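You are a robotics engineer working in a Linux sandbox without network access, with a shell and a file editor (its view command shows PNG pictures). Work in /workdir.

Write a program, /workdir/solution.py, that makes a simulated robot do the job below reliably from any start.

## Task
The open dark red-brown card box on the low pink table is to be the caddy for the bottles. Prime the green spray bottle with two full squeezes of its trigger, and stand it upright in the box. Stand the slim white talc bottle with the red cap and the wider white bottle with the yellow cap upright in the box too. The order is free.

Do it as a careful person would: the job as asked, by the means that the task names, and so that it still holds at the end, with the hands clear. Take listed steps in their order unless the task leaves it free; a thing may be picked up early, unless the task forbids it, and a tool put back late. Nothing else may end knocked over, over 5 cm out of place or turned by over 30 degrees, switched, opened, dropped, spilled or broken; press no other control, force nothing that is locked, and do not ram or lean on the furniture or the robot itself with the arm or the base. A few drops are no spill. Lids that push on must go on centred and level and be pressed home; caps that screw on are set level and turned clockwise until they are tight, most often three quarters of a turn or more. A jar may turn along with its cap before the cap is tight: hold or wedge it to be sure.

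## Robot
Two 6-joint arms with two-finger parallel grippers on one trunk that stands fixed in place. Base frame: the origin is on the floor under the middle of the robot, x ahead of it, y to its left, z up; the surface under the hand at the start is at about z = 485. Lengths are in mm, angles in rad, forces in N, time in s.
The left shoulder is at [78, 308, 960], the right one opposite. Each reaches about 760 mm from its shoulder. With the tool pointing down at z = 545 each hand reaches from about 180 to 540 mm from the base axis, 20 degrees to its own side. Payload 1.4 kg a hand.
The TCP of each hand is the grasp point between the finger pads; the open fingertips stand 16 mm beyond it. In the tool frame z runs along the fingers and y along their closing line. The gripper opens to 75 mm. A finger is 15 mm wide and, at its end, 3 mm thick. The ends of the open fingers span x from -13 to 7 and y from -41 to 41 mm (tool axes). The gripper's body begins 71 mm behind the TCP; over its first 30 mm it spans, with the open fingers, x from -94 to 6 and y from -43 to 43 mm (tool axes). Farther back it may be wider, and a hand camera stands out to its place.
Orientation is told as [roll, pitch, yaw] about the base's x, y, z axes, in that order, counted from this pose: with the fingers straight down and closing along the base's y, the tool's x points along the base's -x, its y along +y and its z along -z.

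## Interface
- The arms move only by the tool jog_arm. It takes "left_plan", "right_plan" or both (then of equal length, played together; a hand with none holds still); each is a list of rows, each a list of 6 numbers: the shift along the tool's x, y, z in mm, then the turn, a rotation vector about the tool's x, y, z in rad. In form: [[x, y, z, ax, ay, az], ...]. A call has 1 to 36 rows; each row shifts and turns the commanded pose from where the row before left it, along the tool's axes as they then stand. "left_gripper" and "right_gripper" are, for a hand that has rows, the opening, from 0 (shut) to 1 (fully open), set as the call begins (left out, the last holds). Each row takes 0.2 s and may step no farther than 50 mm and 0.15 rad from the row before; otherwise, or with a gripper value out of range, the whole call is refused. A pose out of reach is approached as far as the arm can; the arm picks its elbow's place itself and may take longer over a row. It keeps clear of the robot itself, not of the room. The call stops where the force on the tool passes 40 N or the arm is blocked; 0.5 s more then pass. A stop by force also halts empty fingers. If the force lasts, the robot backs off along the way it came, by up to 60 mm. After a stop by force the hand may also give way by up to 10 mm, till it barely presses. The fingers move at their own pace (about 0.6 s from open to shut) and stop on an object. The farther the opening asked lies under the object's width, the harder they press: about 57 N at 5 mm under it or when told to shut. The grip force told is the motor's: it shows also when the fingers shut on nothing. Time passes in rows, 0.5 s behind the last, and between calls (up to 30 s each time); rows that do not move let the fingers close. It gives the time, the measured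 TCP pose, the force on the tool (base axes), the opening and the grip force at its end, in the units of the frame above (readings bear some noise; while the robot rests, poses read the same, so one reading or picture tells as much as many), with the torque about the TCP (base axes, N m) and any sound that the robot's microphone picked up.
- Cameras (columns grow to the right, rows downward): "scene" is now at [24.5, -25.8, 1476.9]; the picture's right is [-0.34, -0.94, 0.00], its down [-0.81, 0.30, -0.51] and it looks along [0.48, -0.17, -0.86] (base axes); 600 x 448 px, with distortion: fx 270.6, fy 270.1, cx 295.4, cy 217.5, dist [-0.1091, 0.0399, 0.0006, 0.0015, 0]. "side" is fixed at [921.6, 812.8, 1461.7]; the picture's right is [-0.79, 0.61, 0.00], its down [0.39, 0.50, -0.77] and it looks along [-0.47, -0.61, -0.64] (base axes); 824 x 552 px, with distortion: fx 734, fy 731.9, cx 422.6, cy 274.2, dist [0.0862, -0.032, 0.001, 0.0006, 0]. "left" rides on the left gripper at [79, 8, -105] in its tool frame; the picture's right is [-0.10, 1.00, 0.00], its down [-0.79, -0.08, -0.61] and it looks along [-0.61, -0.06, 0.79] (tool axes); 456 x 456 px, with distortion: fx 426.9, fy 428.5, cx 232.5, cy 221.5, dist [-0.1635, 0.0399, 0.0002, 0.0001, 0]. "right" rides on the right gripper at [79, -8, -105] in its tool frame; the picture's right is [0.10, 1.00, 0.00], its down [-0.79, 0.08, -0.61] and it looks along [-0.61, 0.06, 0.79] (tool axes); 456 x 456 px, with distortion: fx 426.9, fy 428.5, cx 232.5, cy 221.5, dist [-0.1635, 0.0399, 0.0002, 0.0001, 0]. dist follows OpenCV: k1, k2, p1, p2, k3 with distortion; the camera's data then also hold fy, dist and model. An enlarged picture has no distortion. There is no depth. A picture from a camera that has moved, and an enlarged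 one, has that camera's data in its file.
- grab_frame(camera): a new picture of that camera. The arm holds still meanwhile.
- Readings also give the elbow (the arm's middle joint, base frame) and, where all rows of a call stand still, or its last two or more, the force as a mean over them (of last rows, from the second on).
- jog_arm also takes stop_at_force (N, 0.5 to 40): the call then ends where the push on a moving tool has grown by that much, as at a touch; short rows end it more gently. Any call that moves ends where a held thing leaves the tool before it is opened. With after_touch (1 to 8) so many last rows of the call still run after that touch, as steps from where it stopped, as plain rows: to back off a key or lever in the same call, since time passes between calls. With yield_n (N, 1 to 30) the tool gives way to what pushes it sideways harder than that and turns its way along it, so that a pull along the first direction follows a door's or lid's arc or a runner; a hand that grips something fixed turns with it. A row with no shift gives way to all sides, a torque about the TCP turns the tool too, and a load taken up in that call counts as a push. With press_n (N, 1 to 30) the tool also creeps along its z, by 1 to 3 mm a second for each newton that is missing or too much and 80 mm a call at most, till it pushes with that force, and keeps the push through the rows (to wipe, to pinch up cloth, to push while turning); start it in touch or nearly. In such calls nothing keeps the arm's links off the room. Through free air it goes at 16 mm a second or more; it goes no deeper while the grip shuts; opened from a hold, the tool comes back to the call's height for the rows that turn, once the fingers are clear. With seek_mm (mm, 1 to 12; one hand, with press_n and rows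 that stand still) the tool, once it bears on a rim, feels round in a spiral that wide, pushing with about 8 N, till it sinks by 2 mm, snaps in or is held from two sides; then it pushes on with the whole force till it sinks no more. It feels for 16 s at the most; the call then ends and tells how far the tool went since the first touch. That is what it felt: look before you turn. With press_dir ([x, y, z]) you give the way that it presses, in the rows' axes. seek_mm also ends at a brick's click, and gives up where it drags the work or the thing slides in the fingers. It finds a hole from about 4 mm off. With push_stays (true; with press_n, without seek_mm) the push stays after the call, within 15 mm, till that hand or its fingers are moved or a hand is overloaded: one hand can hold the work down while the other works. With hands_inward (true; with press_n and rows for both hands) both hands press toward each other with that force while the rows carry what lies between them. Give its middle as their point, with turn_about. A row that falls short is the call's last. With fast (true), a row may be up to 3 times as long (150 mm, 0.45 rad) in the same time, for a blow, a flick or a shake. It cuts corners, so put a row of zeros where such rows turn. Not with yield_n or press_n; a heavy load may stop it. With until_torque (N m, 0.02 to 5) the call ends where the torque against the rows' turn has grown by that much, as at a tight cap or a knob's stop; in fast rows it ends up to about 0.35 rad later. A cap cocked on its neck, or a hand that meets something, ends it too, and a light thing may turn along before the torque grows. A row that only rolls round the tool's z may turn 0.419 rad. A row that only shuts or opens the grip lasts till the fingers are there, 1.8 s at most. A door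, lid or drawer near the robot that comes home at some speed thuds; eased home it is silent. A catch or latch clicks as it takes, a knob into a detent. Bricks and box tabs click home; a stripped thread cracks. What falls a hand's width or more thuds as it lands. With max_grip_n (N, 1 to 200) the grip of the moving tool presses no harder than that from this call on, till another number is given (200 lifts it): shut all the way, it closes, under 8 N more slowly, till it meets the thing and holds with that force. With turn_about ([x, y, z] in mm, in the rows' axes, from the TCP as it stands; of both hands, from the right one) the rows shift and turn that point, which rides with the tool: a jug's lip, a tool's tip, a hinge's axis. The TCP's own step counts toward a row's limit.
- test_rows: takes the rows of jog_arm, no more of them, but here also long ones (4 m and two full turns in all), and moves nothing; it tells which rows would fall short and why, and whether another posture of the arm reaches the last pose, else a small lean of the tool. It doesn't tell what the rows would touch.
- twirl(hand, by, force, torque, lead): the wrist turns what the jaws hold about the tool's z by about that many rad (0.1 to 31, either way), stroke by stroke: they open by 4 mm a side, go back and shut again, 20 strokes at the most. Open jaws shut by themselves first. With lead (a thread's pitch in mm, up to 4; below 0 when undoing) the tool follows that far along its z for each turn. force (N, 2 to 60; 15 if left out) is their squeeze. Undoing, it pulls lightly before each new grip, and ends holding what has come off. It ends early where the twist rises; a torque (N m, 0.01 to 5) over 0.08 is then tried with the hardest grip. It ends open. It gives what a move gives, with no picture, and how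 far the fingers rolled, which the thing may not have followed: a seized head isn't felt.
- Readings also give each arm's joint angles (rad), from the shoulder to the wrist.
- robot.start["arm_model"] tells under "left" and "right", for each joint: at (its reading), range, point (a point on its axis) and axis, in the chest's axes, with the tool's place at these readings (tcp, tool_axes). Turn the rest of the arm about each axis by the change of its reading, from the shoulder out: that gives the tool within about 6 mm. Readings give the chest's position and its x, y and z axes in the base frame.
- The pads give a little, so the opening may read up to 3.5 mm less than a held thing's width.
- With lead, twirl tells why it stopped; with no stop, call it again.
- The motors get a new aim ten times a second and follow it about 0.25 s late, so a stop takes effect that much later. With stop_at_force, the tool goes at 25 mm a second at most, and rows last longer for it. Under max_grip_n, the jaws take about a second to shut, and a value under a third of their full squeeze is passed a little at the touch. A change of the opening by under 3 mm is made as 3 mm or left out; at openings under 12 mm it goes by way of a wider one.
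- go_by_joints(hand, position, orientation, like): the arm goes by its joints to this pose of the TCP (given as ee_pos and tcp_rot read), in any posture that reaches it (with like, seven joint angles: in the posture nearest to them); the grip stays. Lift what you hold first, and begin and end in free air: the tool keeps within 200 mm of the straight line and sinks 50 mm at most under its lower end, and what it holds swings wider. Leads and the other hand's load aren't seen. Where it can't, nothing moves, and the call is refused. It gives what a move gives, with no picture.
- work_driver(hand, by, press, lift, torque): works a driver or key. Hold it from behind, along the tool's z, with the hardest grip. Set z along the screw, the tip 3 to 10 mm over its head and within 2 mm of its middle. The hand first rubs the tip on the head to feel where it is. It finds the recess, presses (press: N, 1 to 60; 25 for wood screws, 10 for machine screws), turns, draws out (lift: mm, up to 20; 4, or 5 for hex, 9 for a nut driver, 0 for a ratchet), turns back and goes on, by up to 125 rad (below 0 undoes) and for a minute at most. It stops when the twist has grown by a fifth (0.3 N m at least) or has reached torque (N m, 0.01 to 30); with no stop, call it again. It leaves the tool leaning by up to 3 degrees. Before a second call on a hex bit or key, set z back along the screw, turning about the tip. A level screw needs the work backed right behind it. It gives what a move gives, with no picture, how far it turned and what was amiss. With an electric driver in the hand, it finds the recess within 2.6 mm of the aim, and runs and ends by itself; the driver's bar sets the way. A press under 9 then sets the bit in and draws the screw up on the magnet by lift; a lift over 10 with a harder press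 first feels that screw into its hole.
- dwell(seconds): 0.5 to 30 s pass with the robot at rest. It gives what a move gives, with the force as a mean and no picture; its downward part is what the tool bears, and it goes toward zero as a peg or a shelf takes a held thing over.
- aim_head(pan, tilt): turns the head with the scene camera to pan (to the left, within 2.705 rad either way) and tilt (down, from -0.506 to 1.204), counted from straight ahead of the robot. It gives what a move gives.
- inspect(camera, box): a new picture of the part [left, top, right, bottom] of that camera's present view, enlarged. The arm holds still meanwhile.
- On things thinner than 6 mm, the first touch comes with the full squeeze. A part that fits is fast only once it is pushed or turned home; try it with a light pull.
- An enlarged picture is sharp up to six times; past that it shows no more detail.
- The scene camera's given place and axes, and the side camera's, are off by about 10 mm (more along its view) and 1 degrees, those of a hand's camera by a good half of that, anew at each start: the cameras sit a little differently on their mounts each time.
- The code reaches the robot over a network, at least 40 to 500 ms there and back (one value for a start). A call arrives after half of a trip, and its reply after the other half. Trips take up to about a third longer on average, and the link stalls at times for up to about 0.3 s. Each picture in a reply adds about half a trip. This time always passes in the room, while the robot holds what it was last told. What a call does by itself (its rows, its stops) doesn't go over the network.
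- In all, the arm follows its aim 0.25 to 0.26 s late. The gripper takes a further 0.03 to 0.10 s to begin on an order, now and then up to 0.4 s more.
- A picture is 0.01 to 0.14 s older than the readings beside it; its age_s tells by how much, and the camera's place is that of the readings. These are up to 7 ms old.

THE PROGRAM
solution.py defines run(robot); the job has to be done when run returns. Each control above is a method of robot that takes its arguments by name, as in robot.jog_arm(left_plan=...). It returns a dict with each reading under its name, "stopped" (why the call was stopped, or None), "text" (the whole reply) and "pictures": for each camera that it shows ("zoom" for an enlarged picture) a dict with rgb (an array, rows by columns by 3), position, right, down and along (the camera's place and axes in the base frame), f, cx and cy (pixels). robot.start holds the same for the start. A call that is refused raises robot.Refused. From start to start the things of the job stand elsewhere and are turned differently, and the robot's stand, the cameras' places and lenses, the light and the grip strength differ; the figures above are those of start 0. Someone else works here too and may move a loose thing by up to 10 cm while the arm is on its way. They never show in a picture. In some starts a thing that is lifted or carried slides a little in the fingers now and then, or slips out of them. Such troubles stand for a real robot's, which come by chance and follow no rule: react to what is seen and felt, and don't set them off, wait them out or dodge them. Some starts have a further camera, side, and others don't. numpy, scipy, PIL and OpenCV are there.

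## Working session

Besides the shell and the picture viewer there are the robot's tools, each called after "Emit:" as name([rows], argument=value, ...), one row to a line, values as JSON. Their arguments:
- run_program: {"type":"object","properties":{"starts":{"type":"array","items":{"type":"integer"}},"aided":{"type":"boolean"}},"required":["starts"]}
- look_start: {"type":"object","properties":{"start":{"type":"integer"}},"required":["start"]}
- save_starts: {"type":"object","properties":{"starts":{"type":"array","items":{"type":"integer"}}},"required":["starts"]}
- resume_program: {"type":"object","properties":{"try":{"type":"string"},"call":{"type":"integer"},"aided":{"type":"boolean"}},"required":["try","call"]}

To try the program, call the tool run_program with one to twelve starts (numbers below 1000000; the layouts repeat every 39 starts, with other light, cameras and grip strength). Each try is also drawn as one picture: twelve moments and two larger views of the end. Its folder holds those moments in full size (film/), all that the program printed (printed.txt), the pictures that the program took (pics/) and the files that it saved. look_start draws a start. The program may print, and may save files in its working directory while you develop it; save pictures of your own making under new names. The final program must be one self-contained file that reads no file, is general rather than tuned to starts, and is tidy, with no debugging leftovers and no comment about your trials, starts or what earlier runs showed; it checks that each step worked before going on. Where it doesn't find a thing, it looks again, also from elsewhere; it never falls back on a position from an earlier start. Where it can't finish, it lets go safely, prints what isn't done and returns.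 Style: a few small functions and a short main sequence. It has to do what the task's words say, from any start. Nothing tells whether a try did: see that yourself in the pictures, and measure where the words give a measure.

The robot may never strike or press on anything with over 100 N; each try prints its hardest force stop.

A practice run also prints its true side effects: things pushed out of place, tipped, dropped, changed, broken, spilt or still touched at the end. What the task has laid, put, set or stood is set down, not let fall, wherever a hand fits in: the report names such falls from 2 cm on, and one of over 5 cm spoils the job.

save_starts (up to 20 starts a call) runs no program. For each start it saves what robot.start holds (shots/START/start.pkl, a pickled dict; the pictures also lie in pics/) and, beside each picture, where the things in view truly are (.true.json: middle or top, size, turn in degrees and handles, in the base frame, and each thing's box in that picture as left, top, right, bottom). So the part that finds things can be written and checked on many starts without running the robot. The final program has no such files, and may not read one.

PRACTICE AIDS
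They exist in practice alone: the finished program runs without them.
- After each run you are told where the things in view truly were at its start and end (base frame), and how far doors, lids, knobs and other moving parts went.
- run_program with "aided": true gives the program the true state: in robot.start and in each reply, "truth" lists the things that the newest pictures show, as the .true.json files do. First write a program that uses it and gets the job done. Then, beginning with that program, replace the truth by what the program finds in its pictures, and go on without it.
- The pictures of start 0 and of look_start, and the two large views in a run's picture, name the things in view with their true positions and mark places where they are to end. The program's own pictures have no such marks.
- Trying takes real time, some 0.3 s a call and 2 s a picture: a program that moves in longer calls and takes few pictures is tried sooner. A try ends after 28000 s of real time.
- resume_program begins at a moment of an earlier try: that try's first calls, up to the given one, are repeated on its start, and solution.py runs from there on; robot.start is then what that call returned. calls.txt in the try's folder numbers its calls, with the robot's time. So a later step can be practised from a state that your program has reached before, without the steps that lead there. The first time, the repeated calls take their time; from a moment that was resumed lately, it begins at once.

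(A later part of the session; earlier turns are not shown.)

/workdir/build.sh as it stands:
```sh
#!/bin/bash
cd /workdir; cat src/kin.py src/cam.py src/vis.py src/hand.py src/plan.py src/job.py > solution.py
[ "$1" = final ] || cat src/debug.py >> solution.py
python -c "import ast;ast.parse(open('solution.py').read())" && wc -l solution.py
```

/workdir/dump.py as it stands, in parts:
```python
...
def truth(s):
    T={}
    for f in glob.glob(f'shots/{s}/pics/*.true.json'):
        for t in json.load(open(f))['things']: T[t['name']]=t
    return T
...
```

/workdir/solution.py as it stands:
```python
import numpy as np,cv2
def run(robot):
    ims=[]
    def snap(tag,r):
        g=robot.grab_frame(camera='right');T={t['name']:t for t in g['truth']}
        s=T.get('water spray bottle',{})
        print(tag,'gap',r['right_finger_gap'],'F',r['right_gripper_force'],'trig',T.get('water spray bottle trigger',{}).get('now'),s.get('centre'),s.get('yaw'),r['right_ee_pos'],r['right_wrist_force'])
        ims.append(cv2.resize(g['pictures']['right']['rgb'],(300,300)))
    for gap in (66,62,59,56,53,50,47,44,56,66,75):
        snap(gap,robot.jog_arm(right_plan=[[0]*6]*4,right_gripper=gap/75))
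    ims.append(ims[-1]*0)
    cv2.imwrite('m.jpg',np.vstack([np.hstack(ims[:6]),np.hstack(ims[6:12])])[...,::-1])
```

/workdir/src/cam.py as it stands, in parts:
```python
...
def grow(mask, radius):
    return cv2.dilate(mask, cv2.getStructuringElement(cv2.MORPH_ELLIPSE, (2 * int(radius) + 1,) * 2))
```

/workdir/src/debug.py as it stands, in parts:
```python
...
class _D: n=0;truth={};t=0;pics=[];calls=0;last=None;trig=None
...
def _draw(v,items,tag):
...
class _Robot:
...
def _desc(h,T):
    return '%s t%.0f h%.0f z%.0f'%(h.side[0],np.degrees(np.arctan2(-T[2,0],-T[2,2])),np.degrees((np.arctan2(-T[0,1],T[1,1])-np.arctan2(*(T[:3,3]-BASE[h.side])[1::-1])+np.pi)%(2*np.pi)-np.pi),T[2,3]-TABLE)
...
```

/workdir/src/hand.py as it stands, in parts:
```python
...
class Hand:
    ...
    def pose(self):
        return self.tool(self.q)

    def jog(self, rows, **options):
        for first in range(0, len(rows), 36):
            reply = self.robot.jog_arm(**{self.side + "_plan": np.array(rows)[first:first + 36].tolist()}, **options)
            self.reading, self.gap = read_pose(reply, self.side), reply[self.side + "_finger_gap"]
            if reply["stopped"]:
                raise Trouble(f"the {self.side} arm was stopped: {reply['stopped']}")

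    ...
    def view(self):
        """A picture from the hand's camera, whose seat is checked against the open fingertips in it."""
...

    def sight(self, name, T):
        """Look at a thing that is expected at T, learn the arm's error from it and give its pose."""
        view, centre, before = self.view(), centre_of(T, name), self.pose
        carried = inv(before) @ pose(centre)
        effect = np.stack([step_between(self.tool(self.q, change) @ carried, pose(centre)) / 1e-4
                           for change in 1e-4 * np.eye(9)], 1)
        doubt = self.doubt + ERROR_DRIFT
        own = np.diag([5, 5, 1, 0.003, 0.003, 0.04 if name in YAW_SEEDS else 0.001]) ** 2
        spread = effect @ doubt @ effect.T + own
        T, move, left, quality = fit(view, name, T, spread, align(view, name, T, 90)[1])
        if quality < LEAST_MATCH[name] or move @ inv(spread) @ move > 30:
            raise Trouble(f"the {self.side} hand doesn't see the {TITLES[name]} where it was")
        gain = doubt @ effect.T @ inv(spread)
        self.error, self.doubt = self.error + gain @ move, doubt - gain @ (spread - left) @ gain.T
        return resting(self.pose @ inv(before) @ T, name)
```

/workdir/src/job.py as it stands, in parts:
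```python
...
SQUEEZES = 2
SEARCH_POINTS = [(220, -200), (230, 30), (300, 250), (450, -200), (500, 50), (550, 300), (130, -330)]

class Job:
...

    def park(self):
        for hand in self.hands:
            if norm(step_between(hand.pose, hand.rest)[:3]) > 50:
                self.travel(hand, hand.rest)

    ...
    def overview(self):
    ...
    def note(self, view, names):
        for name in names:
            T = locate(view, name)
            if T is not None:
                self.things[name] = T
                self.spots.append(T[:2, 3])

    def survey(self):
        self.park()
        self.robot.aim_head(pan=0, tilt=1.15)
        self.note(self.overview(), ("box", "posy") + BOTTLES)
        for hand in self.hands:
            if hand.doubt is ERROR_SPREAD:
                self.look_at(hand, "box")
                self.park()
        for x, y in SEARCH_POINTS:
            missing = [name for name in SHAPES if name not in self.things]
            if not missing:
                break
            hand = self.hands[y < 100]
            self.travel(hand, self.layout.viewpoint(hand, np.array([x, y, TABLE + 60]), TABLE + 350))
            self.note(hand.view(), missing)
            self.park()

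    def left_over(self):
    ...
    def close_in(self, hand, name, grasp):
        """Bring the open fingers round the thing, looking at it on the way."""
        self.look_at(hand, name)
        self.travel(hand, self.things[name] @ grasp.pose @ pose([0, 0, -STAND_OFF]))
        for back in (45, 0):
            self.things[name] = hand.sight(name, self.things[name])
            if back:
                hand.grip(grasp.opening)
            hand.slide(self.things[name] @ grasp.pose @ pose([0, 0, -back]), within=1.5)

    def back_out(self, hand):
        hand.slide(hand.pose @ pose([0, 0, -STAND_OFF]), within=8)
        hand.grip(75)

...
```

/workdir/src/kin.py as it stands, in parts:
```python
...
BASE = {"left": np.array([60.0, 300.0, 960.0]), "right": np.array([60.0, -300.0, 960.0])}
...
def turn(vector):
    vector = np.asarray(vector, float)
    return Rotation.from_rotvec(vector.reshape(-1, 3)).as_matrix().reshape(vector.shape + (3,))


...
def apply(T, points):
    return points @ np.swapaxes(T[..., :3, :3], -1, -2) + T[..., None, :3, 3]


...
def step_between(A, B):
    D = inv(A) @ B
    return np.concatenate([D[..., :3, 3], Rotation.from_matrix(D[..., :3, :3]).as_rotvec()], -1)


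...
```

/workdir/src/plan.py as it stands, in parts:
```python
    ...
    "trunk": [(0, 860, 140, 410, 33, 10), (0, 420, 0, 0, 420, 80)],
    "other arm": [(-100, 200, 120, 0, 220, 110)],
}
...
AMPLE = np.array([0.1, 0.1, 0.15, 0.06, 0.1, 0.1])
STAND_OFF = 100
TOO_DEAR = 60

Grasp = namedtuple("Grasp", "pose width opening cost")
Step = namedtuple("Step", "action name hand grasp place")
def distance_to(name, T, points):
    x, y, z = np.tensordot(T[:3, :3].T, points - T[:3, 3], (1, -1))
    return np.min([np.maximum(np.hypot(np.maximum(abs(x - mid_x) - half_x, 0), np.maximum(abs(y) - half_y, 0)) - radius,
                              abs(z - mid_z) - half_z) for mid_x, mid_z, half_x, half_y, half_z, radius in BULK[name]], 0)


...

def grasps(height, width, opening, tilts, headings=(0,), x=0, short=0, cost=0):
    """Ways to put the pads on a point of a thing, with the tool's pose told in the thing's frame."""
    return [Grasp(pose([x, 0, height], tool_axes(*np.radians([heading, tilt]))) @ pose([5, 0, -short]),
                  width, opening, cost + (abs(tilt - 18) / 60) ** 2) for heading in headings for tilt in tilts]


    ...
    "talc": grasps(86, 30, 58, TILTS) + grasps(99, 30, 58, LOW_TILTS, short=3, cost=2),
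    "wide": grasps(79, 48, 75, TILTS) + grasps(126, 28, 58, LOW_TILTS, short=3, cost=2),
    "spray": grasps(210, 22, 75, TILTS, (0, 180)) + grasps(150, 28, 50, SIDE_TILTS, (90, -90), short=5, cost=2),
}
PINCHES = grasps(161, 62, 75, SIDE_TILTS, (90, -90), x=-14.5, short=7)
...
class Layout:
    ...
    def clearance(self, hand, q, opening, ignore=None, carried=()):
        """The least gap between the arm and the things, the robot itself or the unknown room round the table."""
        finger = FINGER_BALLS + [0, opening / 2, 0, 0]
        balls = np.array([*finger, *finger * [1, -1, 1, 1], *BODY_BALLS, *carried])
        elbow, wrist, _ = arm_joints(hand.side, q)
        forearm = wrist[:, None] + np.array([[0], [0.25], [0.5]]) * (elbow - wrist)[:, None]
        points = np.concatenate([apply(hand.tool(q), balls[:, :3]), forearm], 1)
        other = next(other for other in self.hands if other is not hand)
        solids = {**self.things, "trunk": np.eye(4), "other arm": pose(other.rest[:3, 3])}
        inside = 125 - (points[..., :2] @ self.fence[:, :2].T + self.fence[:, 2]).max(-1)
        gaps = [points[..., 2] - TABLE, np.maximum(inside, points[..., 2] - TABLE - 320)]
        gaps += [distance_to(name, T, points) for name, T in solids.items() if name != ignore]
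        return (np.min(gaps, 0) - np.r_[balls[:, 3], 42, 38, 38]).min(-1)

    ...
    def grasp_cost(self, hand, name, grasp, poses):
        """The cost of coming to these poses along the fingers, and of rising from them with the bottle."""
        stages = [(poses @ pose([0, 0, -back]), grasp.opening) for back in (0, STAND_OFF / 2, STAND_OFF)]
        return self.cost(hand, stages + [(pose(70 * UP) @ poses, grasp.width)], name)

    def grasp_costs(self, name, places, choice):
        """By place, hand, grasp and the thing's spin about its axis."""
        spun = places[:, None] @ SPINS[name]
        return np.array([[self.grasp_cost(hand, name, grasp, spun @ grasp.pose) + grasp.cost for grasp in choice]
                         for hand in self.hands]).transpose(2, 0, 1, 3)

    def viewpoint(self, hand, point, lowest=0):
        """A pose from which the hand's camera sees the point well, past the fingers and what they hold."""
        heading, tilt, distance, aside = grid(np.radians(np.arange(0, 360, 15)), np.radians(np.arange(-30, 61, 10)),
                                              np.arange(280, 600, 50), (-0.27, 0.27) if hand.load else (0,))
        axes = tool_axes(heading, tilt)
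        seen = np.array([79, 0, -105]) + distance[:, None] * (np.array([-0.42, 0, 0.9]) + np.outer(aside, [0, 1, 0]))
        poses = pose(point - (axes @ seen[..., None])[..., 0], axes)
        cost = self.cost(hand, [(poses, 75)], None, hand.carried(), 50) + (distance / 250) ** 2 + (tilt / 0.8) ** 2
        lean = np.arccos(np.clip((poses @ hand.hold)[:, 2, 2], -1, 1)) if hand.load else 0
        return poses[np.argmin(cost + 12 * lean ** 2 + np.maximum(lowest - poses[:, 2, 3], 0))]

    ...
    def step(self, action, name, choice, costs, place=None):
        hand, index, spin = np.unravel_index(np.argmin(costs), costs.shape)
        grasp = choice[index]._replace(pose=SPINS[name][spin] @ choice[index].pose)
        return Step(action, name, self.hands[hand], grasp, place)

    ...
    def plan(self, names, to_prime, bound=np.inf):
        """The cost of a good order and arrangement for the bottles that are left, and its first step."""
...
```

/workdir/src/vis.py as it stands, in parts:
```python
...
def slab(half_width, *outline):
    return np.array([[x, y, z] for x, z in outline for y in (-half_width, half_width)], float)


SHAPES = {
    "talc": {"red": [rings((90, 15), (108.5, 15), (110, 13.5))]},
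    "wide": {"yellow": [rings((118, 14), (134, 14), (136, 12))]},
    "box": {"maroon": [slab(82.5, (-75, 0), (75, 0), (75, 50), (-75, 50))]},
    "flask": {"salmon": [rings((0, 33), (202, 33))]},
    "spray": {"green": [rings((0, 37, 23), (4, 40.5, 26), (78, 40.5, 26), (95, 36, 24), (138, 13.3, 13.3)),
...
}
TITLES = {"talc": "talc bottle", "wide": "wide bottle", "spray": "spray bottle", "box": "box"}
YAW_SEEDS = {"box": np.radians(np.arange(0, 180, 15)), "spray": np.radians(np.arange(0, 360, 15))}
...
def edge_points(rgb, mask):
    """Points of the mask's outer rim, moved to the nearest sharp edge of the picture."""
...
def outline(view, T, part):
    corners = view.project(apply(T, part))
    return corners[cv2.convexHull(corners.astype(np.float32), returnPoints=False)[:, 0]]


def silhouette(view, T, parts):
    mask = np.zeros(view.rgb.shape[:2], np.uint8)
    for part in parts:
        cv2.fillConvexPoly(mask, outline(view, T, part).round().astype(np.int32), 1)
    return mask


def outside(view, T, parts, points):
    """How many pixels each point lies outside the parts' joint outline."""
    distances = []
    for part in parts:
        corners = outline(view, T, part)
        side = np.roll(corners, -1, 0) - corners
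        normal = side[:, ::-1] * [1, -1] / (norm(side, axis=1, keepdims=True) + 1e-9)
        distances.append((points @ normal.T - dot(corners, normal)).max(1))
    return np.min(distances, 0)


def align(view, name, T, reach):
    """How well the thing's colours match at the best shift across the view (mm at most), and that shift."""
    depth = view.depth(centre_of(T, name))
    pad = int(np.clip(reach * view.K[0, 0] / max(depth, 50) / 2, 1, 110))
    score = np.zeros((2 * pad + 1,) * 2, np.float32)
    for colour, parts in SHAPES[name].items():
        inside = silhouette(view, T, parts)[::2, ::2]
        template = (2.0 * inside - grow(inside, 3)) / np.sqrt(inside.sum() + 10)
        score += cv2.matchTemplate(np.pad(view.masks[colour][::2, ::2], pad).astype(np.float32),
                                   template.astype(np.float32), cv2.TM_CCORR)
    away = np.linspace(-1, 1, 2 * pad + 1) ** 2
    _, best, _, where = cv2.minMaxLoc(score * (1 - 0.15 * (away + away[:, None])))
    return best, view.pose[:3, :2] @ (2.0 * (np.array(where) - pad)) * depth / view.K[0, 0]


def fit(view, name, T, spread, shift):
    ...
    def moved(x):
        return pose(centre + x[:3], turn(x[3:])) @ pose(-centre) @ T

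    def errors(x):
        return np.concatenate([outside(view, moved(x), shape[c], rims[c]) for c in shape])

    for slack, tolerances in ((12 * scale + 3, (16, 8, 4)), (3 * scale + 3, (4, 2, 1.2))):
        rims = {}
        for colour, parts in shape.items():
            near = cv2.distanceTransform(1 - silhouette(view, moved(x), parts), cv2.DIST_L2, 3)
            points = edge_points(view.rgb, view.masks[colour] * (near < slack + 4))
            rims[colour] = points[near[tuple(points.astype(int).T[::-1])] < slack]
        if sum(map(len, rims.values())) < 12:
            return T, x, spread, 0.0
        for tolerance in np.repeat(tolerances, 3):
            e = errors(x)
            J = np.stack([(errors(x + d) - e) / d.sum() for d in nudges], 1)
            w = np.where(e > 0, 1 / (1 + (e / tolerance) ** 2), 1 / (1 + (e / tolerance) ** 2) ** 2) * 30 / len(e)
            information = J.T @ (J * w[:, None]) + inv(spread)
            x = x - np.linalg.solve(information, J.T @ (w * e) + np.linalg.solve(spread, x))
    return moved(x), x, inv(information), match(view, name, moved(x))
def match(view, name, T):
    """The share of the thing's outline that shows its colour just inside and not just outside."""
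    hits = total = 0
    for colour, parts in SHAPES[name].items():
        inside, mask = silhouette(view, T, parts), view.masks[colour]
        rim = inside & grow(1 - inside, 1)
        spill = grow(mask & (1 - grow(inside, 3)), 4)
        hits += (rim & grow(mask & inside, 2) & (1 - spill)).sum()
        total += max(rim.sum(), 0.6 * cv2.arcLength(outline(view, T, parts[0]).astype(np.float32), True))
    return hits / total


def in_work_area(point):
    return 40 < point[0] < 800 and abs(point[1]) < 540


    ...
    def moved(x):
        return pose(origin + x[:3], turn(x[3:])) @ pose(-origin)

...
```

View /workdir/runs/009_start0/m.jpg

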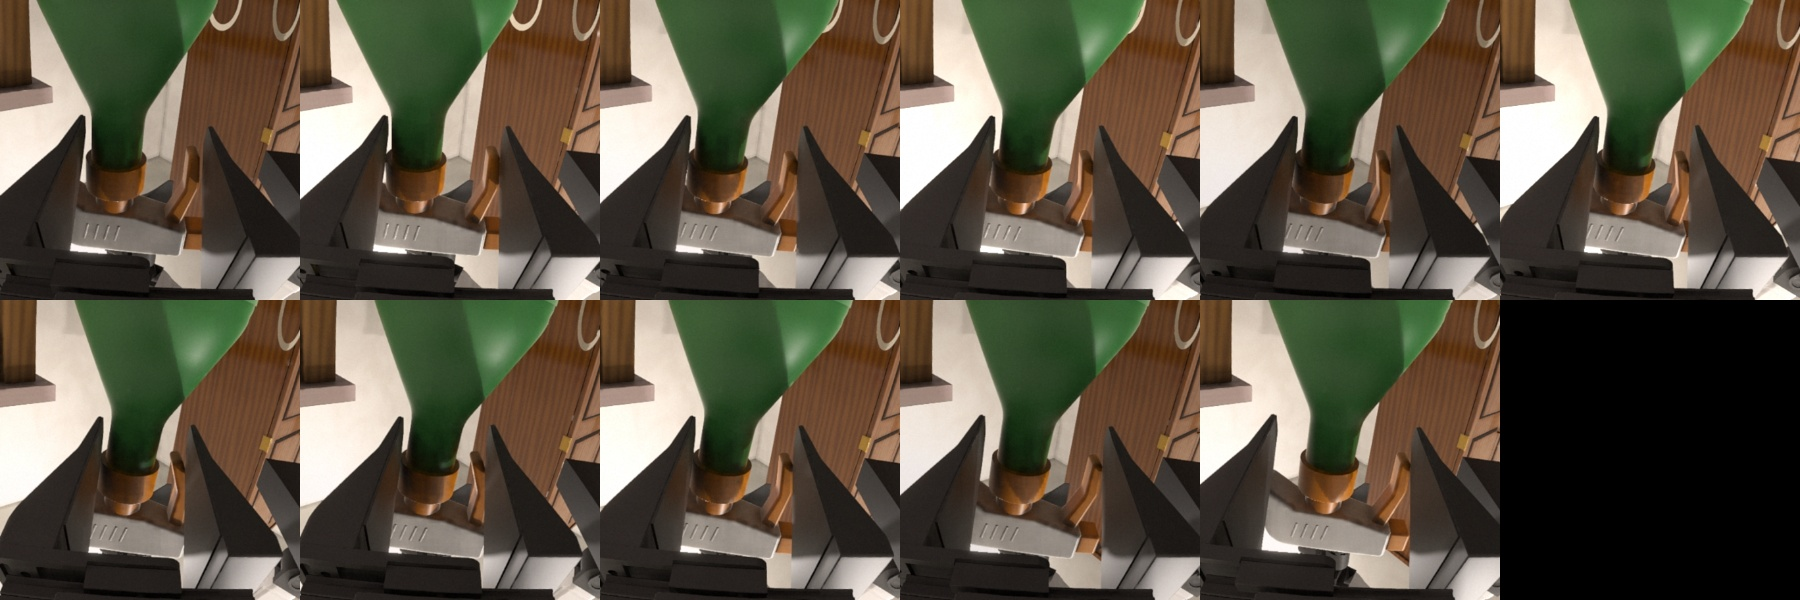

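```bash
cd /workdir && python - <<'E'
s=open('src/vis.py').read()
s=s.replace('''TITLES =''','''SPRAY_HEAD = [slab(11, (-43.5, 202), (-17, 197), (-17, 225), (-43.5, 225)), slab(11, (-17, 197), (15, 189), (15, 225), (-17, 225)),
              slab(11, (15, 189), (35, 181), (40.5, 186), (36, 212), (22, 225), (15, 225))]
TITLES =''')
s=s.replace('''def outside(''','''def paint(view, name, T):
    """For each of the thing's colours, where it should show."""
    colours = list(SHAPES[name])
    parts = [(part, index + 1) for index, colour in enumerate(colours) for part in SHAPES[name][colour]]
    parts += [(part, 0) for part in SPRAY_HEAD if name == "spray"]
    labels = np.zeros(view.rgb.shape[:2], np.uint8)
    for part, label in sorted(parts, key=lambda entry: -norm(apply(T, entry[0]).mean(0) - view.pose[:3, 3])):
        cv2.fillConvexPoly(labels, outline(view, T, part).round().astype(np.int32), label)
    return {colour: (labels == index + 1).astype(np.uint8) for index, colour in enumerate(colours)}


def outside(''')
s=s.replace('''    for colour, parts in SHAPES[name].items():
        inside = silhouette(view, T, parts)[::2, ::2]
        template''','''    for colour, inside in paint(view, name, T).items():
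        inside = inside[::2, ::2]
        template''')
s=s.replace('''        for colour, parts in shape.items():
            near = cv2.distanceTransform(1 - silhouette(view, moved(x), parts), cv2.DIST_L2, 3)
            points = edge_points(view.rgb, view.masks[colour] * (near < slack + 4))
            rims[colour] = points[near[tuple(points.astype(int).T[::-1])] < slack]
''','''        for colour, inside in paint(view, name, moved(x)).items():
            near = cv2.distanceTransform(1 - inside, cv2.DIST_L2, 3)
            usable = (near < slack) & (grow(silhouette(view, moved(x), shape[colour]) - inside, 3) == 0)
            points = edge_points(view.rgb, view.masks[colour] * (near < slack + 4))
            rims[colour] = points[usable[tuple(points.astype(int).T[::-1])]]
''')
a=s.index('    hits = total = 0');b=s.index('def in_work_area')
s=s[:a]+'''    hits = total = 0
    for colour, inside in paint(view, name, T).items():
        rim, mask = inside & grow(1 - inside, 1), view.masks[colour]
        spill = grow(mask & (1 - grow(inside, 4)), 5)
        hits, total = hits + (rim & grow(mask & inside, 3) & (1 - spill)).sum(), total + rim.sum()
    return hits / max(total, 30)


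'''+s[b:]
open('src/vis.py','w').write(s)

s=open('src/hand.py').read()
s=s.replace('own = np.diag([5, 5, 1, 0.003, 0.003, 0.04 if name in YAW_SEEDS else 0.001]) ** 2','''lean = 0.003 if name == "box" else 0.02
        own = np.diag([astray, astray, 1.5, lean, lean, astray / 100 if name in YAW_SEEDS else 0.001]) ** 2''').replace('def sight(self, name, T):','def sight(self, name, T, astray=5):')
open('src/hand.py','w').write(s)

s=open('src/plan.py').read()
s=s.replace('"pose width opening cost"','"pose away width opening cost"')
s=s.replace('x=0, short=0, cost=0):','x=0, short=0, slant=0, cost=0):').replace('''                  width, opening, cost +''','''                  np.array([slant, 0, -1]), width, opening, cost +''')
s=s.replace('TILTS, (0, 180))','TILTS, (0, 180), slant=0.6)').replace('grasps(79, 48,','grasps(79, 45,')
s=s.replace('poses @ pose([0, 0, -back])','poses @ pose(grasp.away * back)')
s=s.replace('''    "other arm": [''','''    "shoulder": [(0, 130, 0, 0, 200, 75)],
    "other arm": [''')
s=s.replace('''"other arm": pose(other.rest[:3, 3])}''','''"shoulder": pose(BASE[hand.side]), "other arm": pose(other.rest[:3, 3])}''')
s=s.replace('''        lean = np.arccos(np.clip((poses @ hand.hold)''','''        sight_line = point + np.linspace(0.25, 1, 12)[:, None, None] * (apply(poses, CAMERA[None])[:, 0] - point)
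        for name, T in {**self.things, "trunk": np.eye(4)}.items():
            cost += 4 * (1 - distance_to(name, T, sight_line).min(0) / 50).clip(0, 2) * (norm(T[:2, 3] - point[:2]) > 20)
        lean = np.arccos(np.clip((poses @ hand.hold)''')
s=s.replace('seen = np.array([79, 0, -105]) +','seen = CAMERA +').replace('STAND_OFF = 100','CAMERA = np.array([79.0, 0.0, -105.0])\nSTAND_OFF = 100')
open('src/plan.py','w').write(s)

s=open('src/job.py').read()
s=s.replace('[(220, -200), (230, 30), (300, 250), (450, -200), (500, 50), (550, 300), (130, -330)]','[(230, -170), (140, -290), (240, 40), (380, -320), (300, 250), (500, -100), (550, 250)]')
s=s.replace('''            missing = [name for name in SHAPES if name not in self.things]
''','''            missing = [name for name in SHAPES if name not in self.things and (name != "flask" or first)]
''').replace('''            self.note(hand.view(), missing)
            self.park()
''','''            self.note(hand.view(), missing)
        self.park()
''').replace('''        self.robot.aim_head''','''        first = not self.things
        self.robot.aim_head''').replace('''            hand = self.hands[y < 100]
''','''            hand = self.hands[y < 100]
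            self.park(but=hand)
''').replace('def park(self):','def park(self, but=None):').replace('if norm(step_between(hand.pose, hand.rest)','if hand is not but and norm(step_between(hand.pose, hand.rest)')
s=s.replace('grasp.pose @ pose([0, 0, -STAND_OFF]))','grasp.pose @ pose(grasp.away * STAND_OFF))').replace('grasp.pose @ pose([0, 0, -back])','grasp.pose @ pose(grasp.away * back)')
open('src/job.py','w').write(s)
E
cat > src/exp.py <<'E'

def run(robot):
    robot=_Robot(robot);j=Job(robot);j.survey()
    def tr():
        t=_D.truth['water spray bottle'];return np.array(t['centre']+[t['yaw']])
    for dz,roll,force in ((0,0,25),(0,.14,25),(-6,0,25),(5,0,25),(0,-.14,25)):
        j.note(j.overview(),['spray'])
        L=j.layout;c=L.grasp_costs('spray',j.things['spray'][None],PINCHES)[0];st=L.step('prime','spray',PINCHES,c)
        h=st.hand;g=st.grasp._replace(pose=pose([0,0,dz])@st.grasp.pose)
        j.close_in(h,'spray',g);a=tr();at=h.pose
        ax=j.things['spray'][:3,1]
        def rolled(r): return pose(at[:3,3],turn(-ax*r)@at[:3,:3])
        gaps=[]
        for gap,r in ((63,0),(56,.45),(50,.8),(0,1)):
            h.jog([step_between(rolled(gaps[-1][1]*roll if gaps else 0),rolled(r*roll))/3]*3+[np.zeros(6)]*2,max_grip_n=force,**{h.side+'_gripper':gap/75});gaps.append((h.gap,r))
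        _draw(h.view(),[],'shut');b=tr();tg=_D.truth['water spray bottle trigger']['now']
        last=1
        for gap,r in ((54,.55),(62,0),(75,0)):
            h.jog([step_between(rolled(last*roll),rolled(r*roll))/3]*3+[np.zeros(6)]*1,**{h.side+'_gripper':gap/75});last=r
        _draw(h.view(),[],'open');c=tr()
        j.back_out(h);d=tr()
        print(_desc(h,at),dz,roll,[g for g,_ in gaps],tg,b-a,c-a,d-a,_D.n)
        j.park()
E
./build.sh; cat src/exp.py >> solution.py
```

```text
972 solution.py
```

Emit:
run_program(starts=[6,38], aided=true)

```text
start 6: the program crashed; ended at 258 s after 149 calls; force stops 0; side effects: spray tipped; picture: runs/010_start6/film.png
truly, at the start (base frame, mm): water spray bottle trigger middle [437.0, -64.0, 665.0], turned to -0.0 degrees (shut 0.0, open 20.0); water spray bottle middle [456.0, -40.0, 597.0], turned 51.0 degrees; gift case top [609.0, -217.0, 489.0], turned -131.0 degrees; talc bottle middle [266.0, -171.0, 538.0], turned -113.0 degrees; micellar water bottle middle [337.0, -84.0, 551.0], turned 163.0 degrees; white silk posy middle [303.0, -369.0, 597.0], turned 45.0 degrees; lid middle [337.0, -84.0, 612.0], turned 163.0 degrees; small vase middle [307.0, -372.0, 533.0], turned 45.0 degrees; talc bottle cap middle [266.0, -171.0, 585.0], turned -113.0 degrees; keepsake box middle [609.0, -217.0, 510.0], turned -131.0 degrees; bubble tissue box middle [148.0, -542.0, 533.0], turned 42.0 degrees
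truly, at the end (base frame, mm): water spray bottle trigger middle [558.0, -212.0, 560.0], turned to -0.0 degrees (shut 0.0, open 20.0); water spray bottle middle [536.0, -143.0, 541.0], turned 43.0 degrees; gift case top [616.0, -221.0, 489.0], turned -131.0 degrees; talc bottle middle [266.0, -171.0, 538.0], turned -113.0 degrees; micellar water bottle middle [337.0, -84.0, 551.0], turned 163.0 degrees; lid middle [337.0, -84.0, 612.0], turned 163.0 degrees; talc bottle cap middle [266.0, -171.0, 585.0], turned -113.0 degrees; white silk posy middle [303.0, -369.0, 597.0], turned 45.0 degrees; keepsake box middle [616.0, -221.0, 510.0], turned -131.0 degrees; small vase middle [307.0, -372.0, 533.0], turned 45.0 degrees
truly, parts that move: water spray bottle trigger turns from 0 (shut) to 20 (open) degrees: -0 at the start, -0 to 20 on the way, -0 at the end
r t-55 h108 z169 0 0 [63.2, 56.9, 52.6, 52.6] 20.0 [-2. -2.  0. -1.] [-4. -4.  0. -2.] [-4. -4.  0. -2.] 18
r t-55 h102 z168 0 0.14 [63.2, 56.3, 52.6, 52.0] 20.0 [-5. -8.  1.  0.] [-5. -5.  1. -1.] [-6. -5.  0.  0.] 26
r t-55 h98 z163 -6 0 [61.9, 57.1, 49.0, 0.0] -0.0 [0. 0. 0. 0.] [0. 0. 0. 0.] [0. 0. 0. 0.] 34
Traceback (most recent call last):
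  File "solution.py", line 982, in run
    j.close_in(h,'spray',g);a=tr();at=h.pose
    ~~~~~~~~~~^^^^^^^^^^^^^
  File "solution.py", line 917, in <lambda>
    f=getattr(cls,name);setattr(cls,name,lambda *a,**k:g(f,*a,**k))
                                                       ~^^^^^^^^^^
  File "solution.py", line 947, in _
    _log('CLOSE IN',name,_desc(h,j.things[name]@g.pose));f(j,h,name,g)
                                                         ~^^^^^^^^^^^^
  File "solution.py", line 803, in close_in
    self.look_at(hand, name)
    ~~~~~~~~~~~~^^^^^^^^^^^^
  File "solution.py", line 759, in look_at
    self.things[name] = hand.sight(name, self.things[name])
                        ~~~~~~~~~~^^^^^^^^^^^^^^^^^^^^^^^^^
  File "solution.py", line 917, in <lambda>
    f=getattr(cls,name);setattr(cls,name,lambda *a,**k:g(f,*a,**k))
                                                       ~^^^^^^^^^^
  File "solution.py", line 929, in _
    try: R=f(h,name,T,*a,**k);return R
           ~^^^^^^^^^^^^^^^^^
  File "solution.py", line 521, in sight
    raise Trouble(f"the {self.side} hand doesn't see the {TITLES[name]} where it was")
<run_path>.Trouble: the right hand doesn't see the spray bottle where it was

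start 38: the program ran to its end; ended at 297 s after 180 calls; force stops 0; side effects: none; picture: runs/010_start38/film.png
truly, at the start (base frame, mm): water spray bottle trigger middle [495.0, 94.0, 665.0], turned to -0.0 degrees (shut 0.0, open 20.0); water spray bottle middle [525.0, 90.0, 597.0], turned -9.0 degrees; gift case top [611.0, -184.0, 489.0], turned -160.0 degrees; talc bottle middle [378.0, -124.0, 538.0], turned 98.0 degrees; micellar water bottle middle [368.0, -35.0, 551.0], turned -140.0 degrees; white silk posy middle [358.0, -289.0, 597.0], turned 45.0 degrees; talc bottle cap middle [378.0, -124.0, 585.0], turned 98.0 degrees; flask cap middle [170.0, -241.0, 703.0], turned 45.0 degrees; lid middle [368.0, -35.0, 612.0], turned -140.0 degrees; small vase middle [363.0, -292.0, 533.0], turned 45.0 degrees; vacuum flask middle [170.0, -241.0, 596.0], turned 45.0 degrees; keepsake box middle [611.0, -184.0, 510.0], turned -160.0 degrees; bubble tissue box middle [204.0, -462.0, 533.0], turned 42.0 degrees
truly, at the end (base frame, mm): water spray bottle trigger middle [447.0, 90.0, 665.0], turned to -0.0 degrees (shut 0.0, open 20.0); water spray bottle middle [478.0, 90.0, 597.0], turned -1.0 degrees; gift case top [611.0, -184.0, 489.0], turned -160.0 degrees; talc bottle middle [378.0, -124.0, 538.0], turned 98.0 degrees; micellar water bottle middle [368.0, -35.0, 551.0], turned -140.0 degrees; white silk posy middle [358.0, -289.0, 597.0], turned 45.0 degrees; flask cap middle [170.0, -241.0, 703.0], turned 45.0 degrees; bubble tissue box middle [204.0, -462.0, 533.0], turned 42.0 degrees; vacuum flask middle [170.0, -241.0, 596.0], turned 45.0 degrees; small vase middle [363.0, -292.0, 533.0], turned 45.0 degrees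; talc bottle cap middle [378.0, -124.0, 585.0], turned 98.0 degrees
truly, parts that move: water spray bottle trigger turns from 0 (shut) to 20 (open) degrees: -0 at the start, -0 to 20 on the way, -0 at the end
r t78 h44 z153 0 0 [63.1, 57.9, 51.3, 48.8] 20.0 [-8.  2.  1. -3.] [-11.   1.   1.   0.] [-11.   0.   0.   0.] 12
r t78 h44 z157 0 0.14 [63.4, 57.0, 51.3, 48.4] 20.0 [-8.  0.  1. -1.] [-7.  0.  0. -2.] [-7.  0.  0. -2.] 20
r t78 h43 z152 -6 0 [62.9, 56.5, 51.7, 47.5] 20.0 [-4.  2.  1. -4.] [-4.  1.  0. -1.] [-4.  0.  0. -1.] 28
r t78 h46 z163 5 0 [63.4, 57.0, 52.4, 52.1] 20.0 [-4. -1.  0.  0.] [-8.  1.  1.  1.] [-11.  -3.  -1.   1.] 36
r t78 h49 z157 0 -0.14 [62.9, 57.9, 51.7, 51.0] 20.0 [-3.  1.  4. -1.] [-18.   0.   0.  -1.] [-18.   0.   0.  -1.] 44
```

```bash
cd /workdir; ls; wc -l src/*.py; cat build.sh; cat src/kin.py src/cam.py
```

```text
build.sh
dump.py
exp1.py
exp2.py
geo.py
mont.py
pics
runs
shots
solution.py
src
start0
t_col.py
t_det.py
t_err.py
t_f.py
t_f2.py
t_fin.py
t_m.py
t_map.py
t_plan.py
t_room.py
t_room2.py
vv.py
   57 src/cam.py
   87 src/debug.py
   23 src/exp.py
  122 src/hand.py
  158 src/job.py
  105 src/kin.py
  203 src/plan.py
  240 src/vis.py
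  995 total
#!/bin/bash
cd /workdir; cat src/kin.py src/cam.py src/vis.py src/hand.py src/plan.py src/job.py > solution.py
[ "$1" = final ] || cat src/debug.py >> solution.py
python -c "import ast;ast.parse(open('solution.py').read())" && wc -l solution.py
"""Prime the spray bottle and stand it, the talc bottle and the wide bottle upright in the card box.

The head camera maps the table. Each hand's own camera then guides that hand and teaches it how far its readings
are off. Grasps, places and paths are chosen among many candidates by their room and the joints' range.
Lengths are in mm, angles in rad; poses are 4 x 4 matrices, a thing's with its origin in the middle of its foot.
"""
from collections import namedtuple

import cv2
import numpy as np
from numpy.linalg import inv, norm
from scipy.optimize import least_squares
from scipy.spatial import ConvexHull
from scipy.spatial.transform import Rotation

TABLE = 485.0
UP = np.array([0.0, 0.0, 1.0])
TOOL_DOWN = np.diag([-1.0, 1.0, -1.0])


class Trouble(Exception):
    """A step didn't work out, and the table has to be looked at again."""


# ---------------------------------------------------------------- poses and the arms' geometry

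BASE = {"left": np.array([60.0, 300.0, 960.0]), "right": np.array([60.0, -300.0, 960.0])}
SHOULDER, UPPER, FORE, CRANK, WRIST = 20.0, 264.0, 252.2, 0.2402, 74.0
WRIST_TO_TCP = np.array([44.5, 0.0, 166.0])
LOW = np.array([-2.5, -1.5, 0.5, -1.5, -1.5, -2.02])
HIGH = np.array([2.5, 2.0, 3.0, 1.5, 1.5, 2.02])


def turn(vector):
    vector = np.asarray(vector, float)
    return Rotation.from_rotvec(vector.reshape(-1, 3)).as_matrix().reshape(vector.shape + (3,))


def about(axis, angle):
    return turn(np.multiply.outer(angle, np.eye(3)["xyz".index(axis)]))


def pose(position=(0, 0, 0), rotation=np.eye(3)):
    position, rotation = np.asarray(position, float), np.asarray(rotation, float)
    T = np.zeros(np.broadcast_shapes(position.shape[:-1], rotation.shape[:-2]) + (4, 4))
    T[..., :3, :3], T[..., :3, 3], T[..., 3, 3] = rotation, position, 1
    return T


def apply(T, points):
    return points @ np.swapaxes(T[..., :3, :3], -1, -2) + T[..., None, :3, 3]


def dot(a, b):
    return (a * b).sum(-1)


def grid(*axes):
    return [values.ravel() for values in np.meshgrid(*axes, indexing="ij")]


def step_between(A, B):
    D = inv(A) @ B
    return np.concatenate([D[..., :3, 3], Rotation.from_matrix(D[..., :3, :3]).as_rotvec()], -1)


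def tool_axes(heading, tilt):
    """Fingers closing level and leaning from straight down toward the heading."""
    return about("z", heading) @ about("y", -tilt) @ TOOL_DOWN


def arm_joints(side, q):
    """Where the elbow and the two wrist joints are."""
    point, points = BASE[side] + about("z", q[..., 0]) @ [SHOULDER, 0, 0], []
    for length, angle in ((UPPER, q[..., 1]), (FORE, q[..., 1:3].sum(-1) - CRANK), (WRIST, q[..., 1:4].sum(-1))):
        point = point + length * np.stack([np.sin(angle) * np.cos(q[..., 0]), np.sin(angle) * np.sin(q[..., 0]),
                                           np.cos(angle)], -1)
        points.append(point)
    return points


def forward(side, q):
    R = about("z", q[..., 0]) @ about("y", q[..., 1:4].sum(-1)) @ about("x", -q[..., 4]) @ about("z", q[..., 5])
    return pose(arm_joints(side, q)[-1] + R @ WRIST_TO_TCP, R)


def inverse(side, T):
    """The joint angles for tool poses; the elbow comes out straight where they are out of reach."""
    x, z = T[..., :3, 0], T[..., :3, 2]
    w = T[..., :3, 3] - T[..., :3, :3] @ WRIST_TO_TCP - BASE[side]
    swing = np.arctan2(w[..., 1], w[..., 0])
    out = np.stack([np.cos(swing), np.sin(swing), 0 * swing], -1)
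    pitch = np.arctan2(dot(z, out), z[..., 2]) % (2 * np.pi)
    r = dot(w, out) - SHOULDER - WRIST * np.sin(pitch)
    h = w[..., 2] - WRIST * np.cos(pitch)
    bend = np.arccos(np.clip((r * r + h * h - UPPER ** 2 - FORE ** 2) / (2 * UPPER * FORE), -1, 1))
    lift = np.arctan2(r, h) - np.arctan2(FORE * np.sin(bend), UPPER + FORE * np.cos(bend))
    unrolled = out * np.cos(pitch)[..., None] - UP * np.sin(pitch)[..., None]
    roll = np.arctan2(dot(x, np.cross(z, unrolled)), dot(x, unrolled))
    yaw = np.arcsin(np.clip(dot(z, np.cross(UP, out)), -1, 1))
    return np.stack([swing, lift, bend + CRANK, pitch - lift - bend - CRANK, yaw, roll], -1)


def read_pose(reply, side):
    return pose(reply[side + "_ee_pos"], Rotation.from_euler("xyz", reply[side + "_tcp_rot"]).as_matrix() @ TOOL_DOWN)


# ---------------------------------------------------------------- pictures

class View:
    """A picture without distortion, with its camera's pose and its colours measured against the table's."""

    def __init__(self, picture):
        self.K = np.array([[picture["f"], 0, picture["cx"]], [0, picture.get("fy", picture["f"]), picture["cy"]], [0, 0, 1]])
        self.rgb = np.ascontiguousarray(picture["rgb"])
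        if "dist" in picture:
            self.rgb = cv2.undistort(self.rgb, self.K, np.asarray(picture["dist"], float))
        axes = np.array([picture["right"], picture["down"], picture["along"]]).T
        self.pose = pose(picture["position"], Rotation.from_matrix(axes).as_matrix())
        image = cv2.GaussianBlur(self.rgb.astype(np.float32), (0, 0), 1.0) + 2
        r, g, b = np.moveaxis(image * 150 / table_colour(image), -1, 0)
        red, blue = np.log(r / g), np.log(b / g)
        self.grey = g
        self.masks = {name: mask.astype(np.uint8) for name, mask in {
            "red": (red > 0.5) & (r - g > 48) & (blue > -0.25),
            "yellow": (red > -0.2) & (red < 0.26) & (blue < -0.55) & (g > 50),
            "orange": (red > 0.24) & (red < 1.0) & (blue < -0.6) & (r > 85),
            "green": (red < -0.35) & (blue < -0.15) & (g > 15),
            "maroon": (red + blue > 0.17) & (blue > -0.1) & (r - g < 48) & (g < 100),
            "salmon": (red > 0.18) & (red < 0.6) & (blue < -0.06) & (blue > -0.45) & (r > 55),
            "leaf": (red + blue < -0.08) & (red > -0.45) & (red < 0.02) & (blue > -0.6),
            "pale": (np.abs(red) < 0.15) & (np.abs(blue) < 0.15) & (g > 65),
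        }.items()}

    def project(self, points):
        local = (points - self.pose[:3, 3]) @ self.pose[:3, :3]
        return local[..., :2] / np.maximum(local[..., 2:], 15) * self.K.diagonal()[:2] + self.K[:2, 2]

    def ray(self, pixel):
        return self.pose[:3, :3] @ np.linalg.solve(self.K, [pixel[0], pixel[1], 1])

    def at_height(self, pixel, z):
        ray = self.ray(pixel)
        return self.pose[:3, 3] + ray * (z - self.pose[2, 3]) / min(ray[2], -1e-3)

    def depth(self, point):
        return dot(point - self.pose[:3, 3], self.pose[:3, 2])


def table_colour(image):
    """The pinkest of the picture's bright, nearly grey colours."""
    pixels = image[::4, ::4].reshape(-1, 3)
    red, blue = np.log(pixels[:, ::2] / pixels[:, 1:2]).T
    pale = (pixels[:, 1] > 0.6 * np.percentile(pixels[:, 1], 90)) & (np.abs(red) < 0.3) & (np.abs(blue) < 0.25)
    if pale.sum() < 100:
        return np.array([155.0, 143.0, 143.0])
    pink = (red + blue)[pale]
    return np.median(pixels[pale][pink >= np.percentile(pink, 65)], 0)


def grow(mask, radius):
    return cv2.dilate(mask, cv2.getStructuringElement(cv2.MORPH_ELLIPSE, (2 * int(radius) + 1,) * 2))
```

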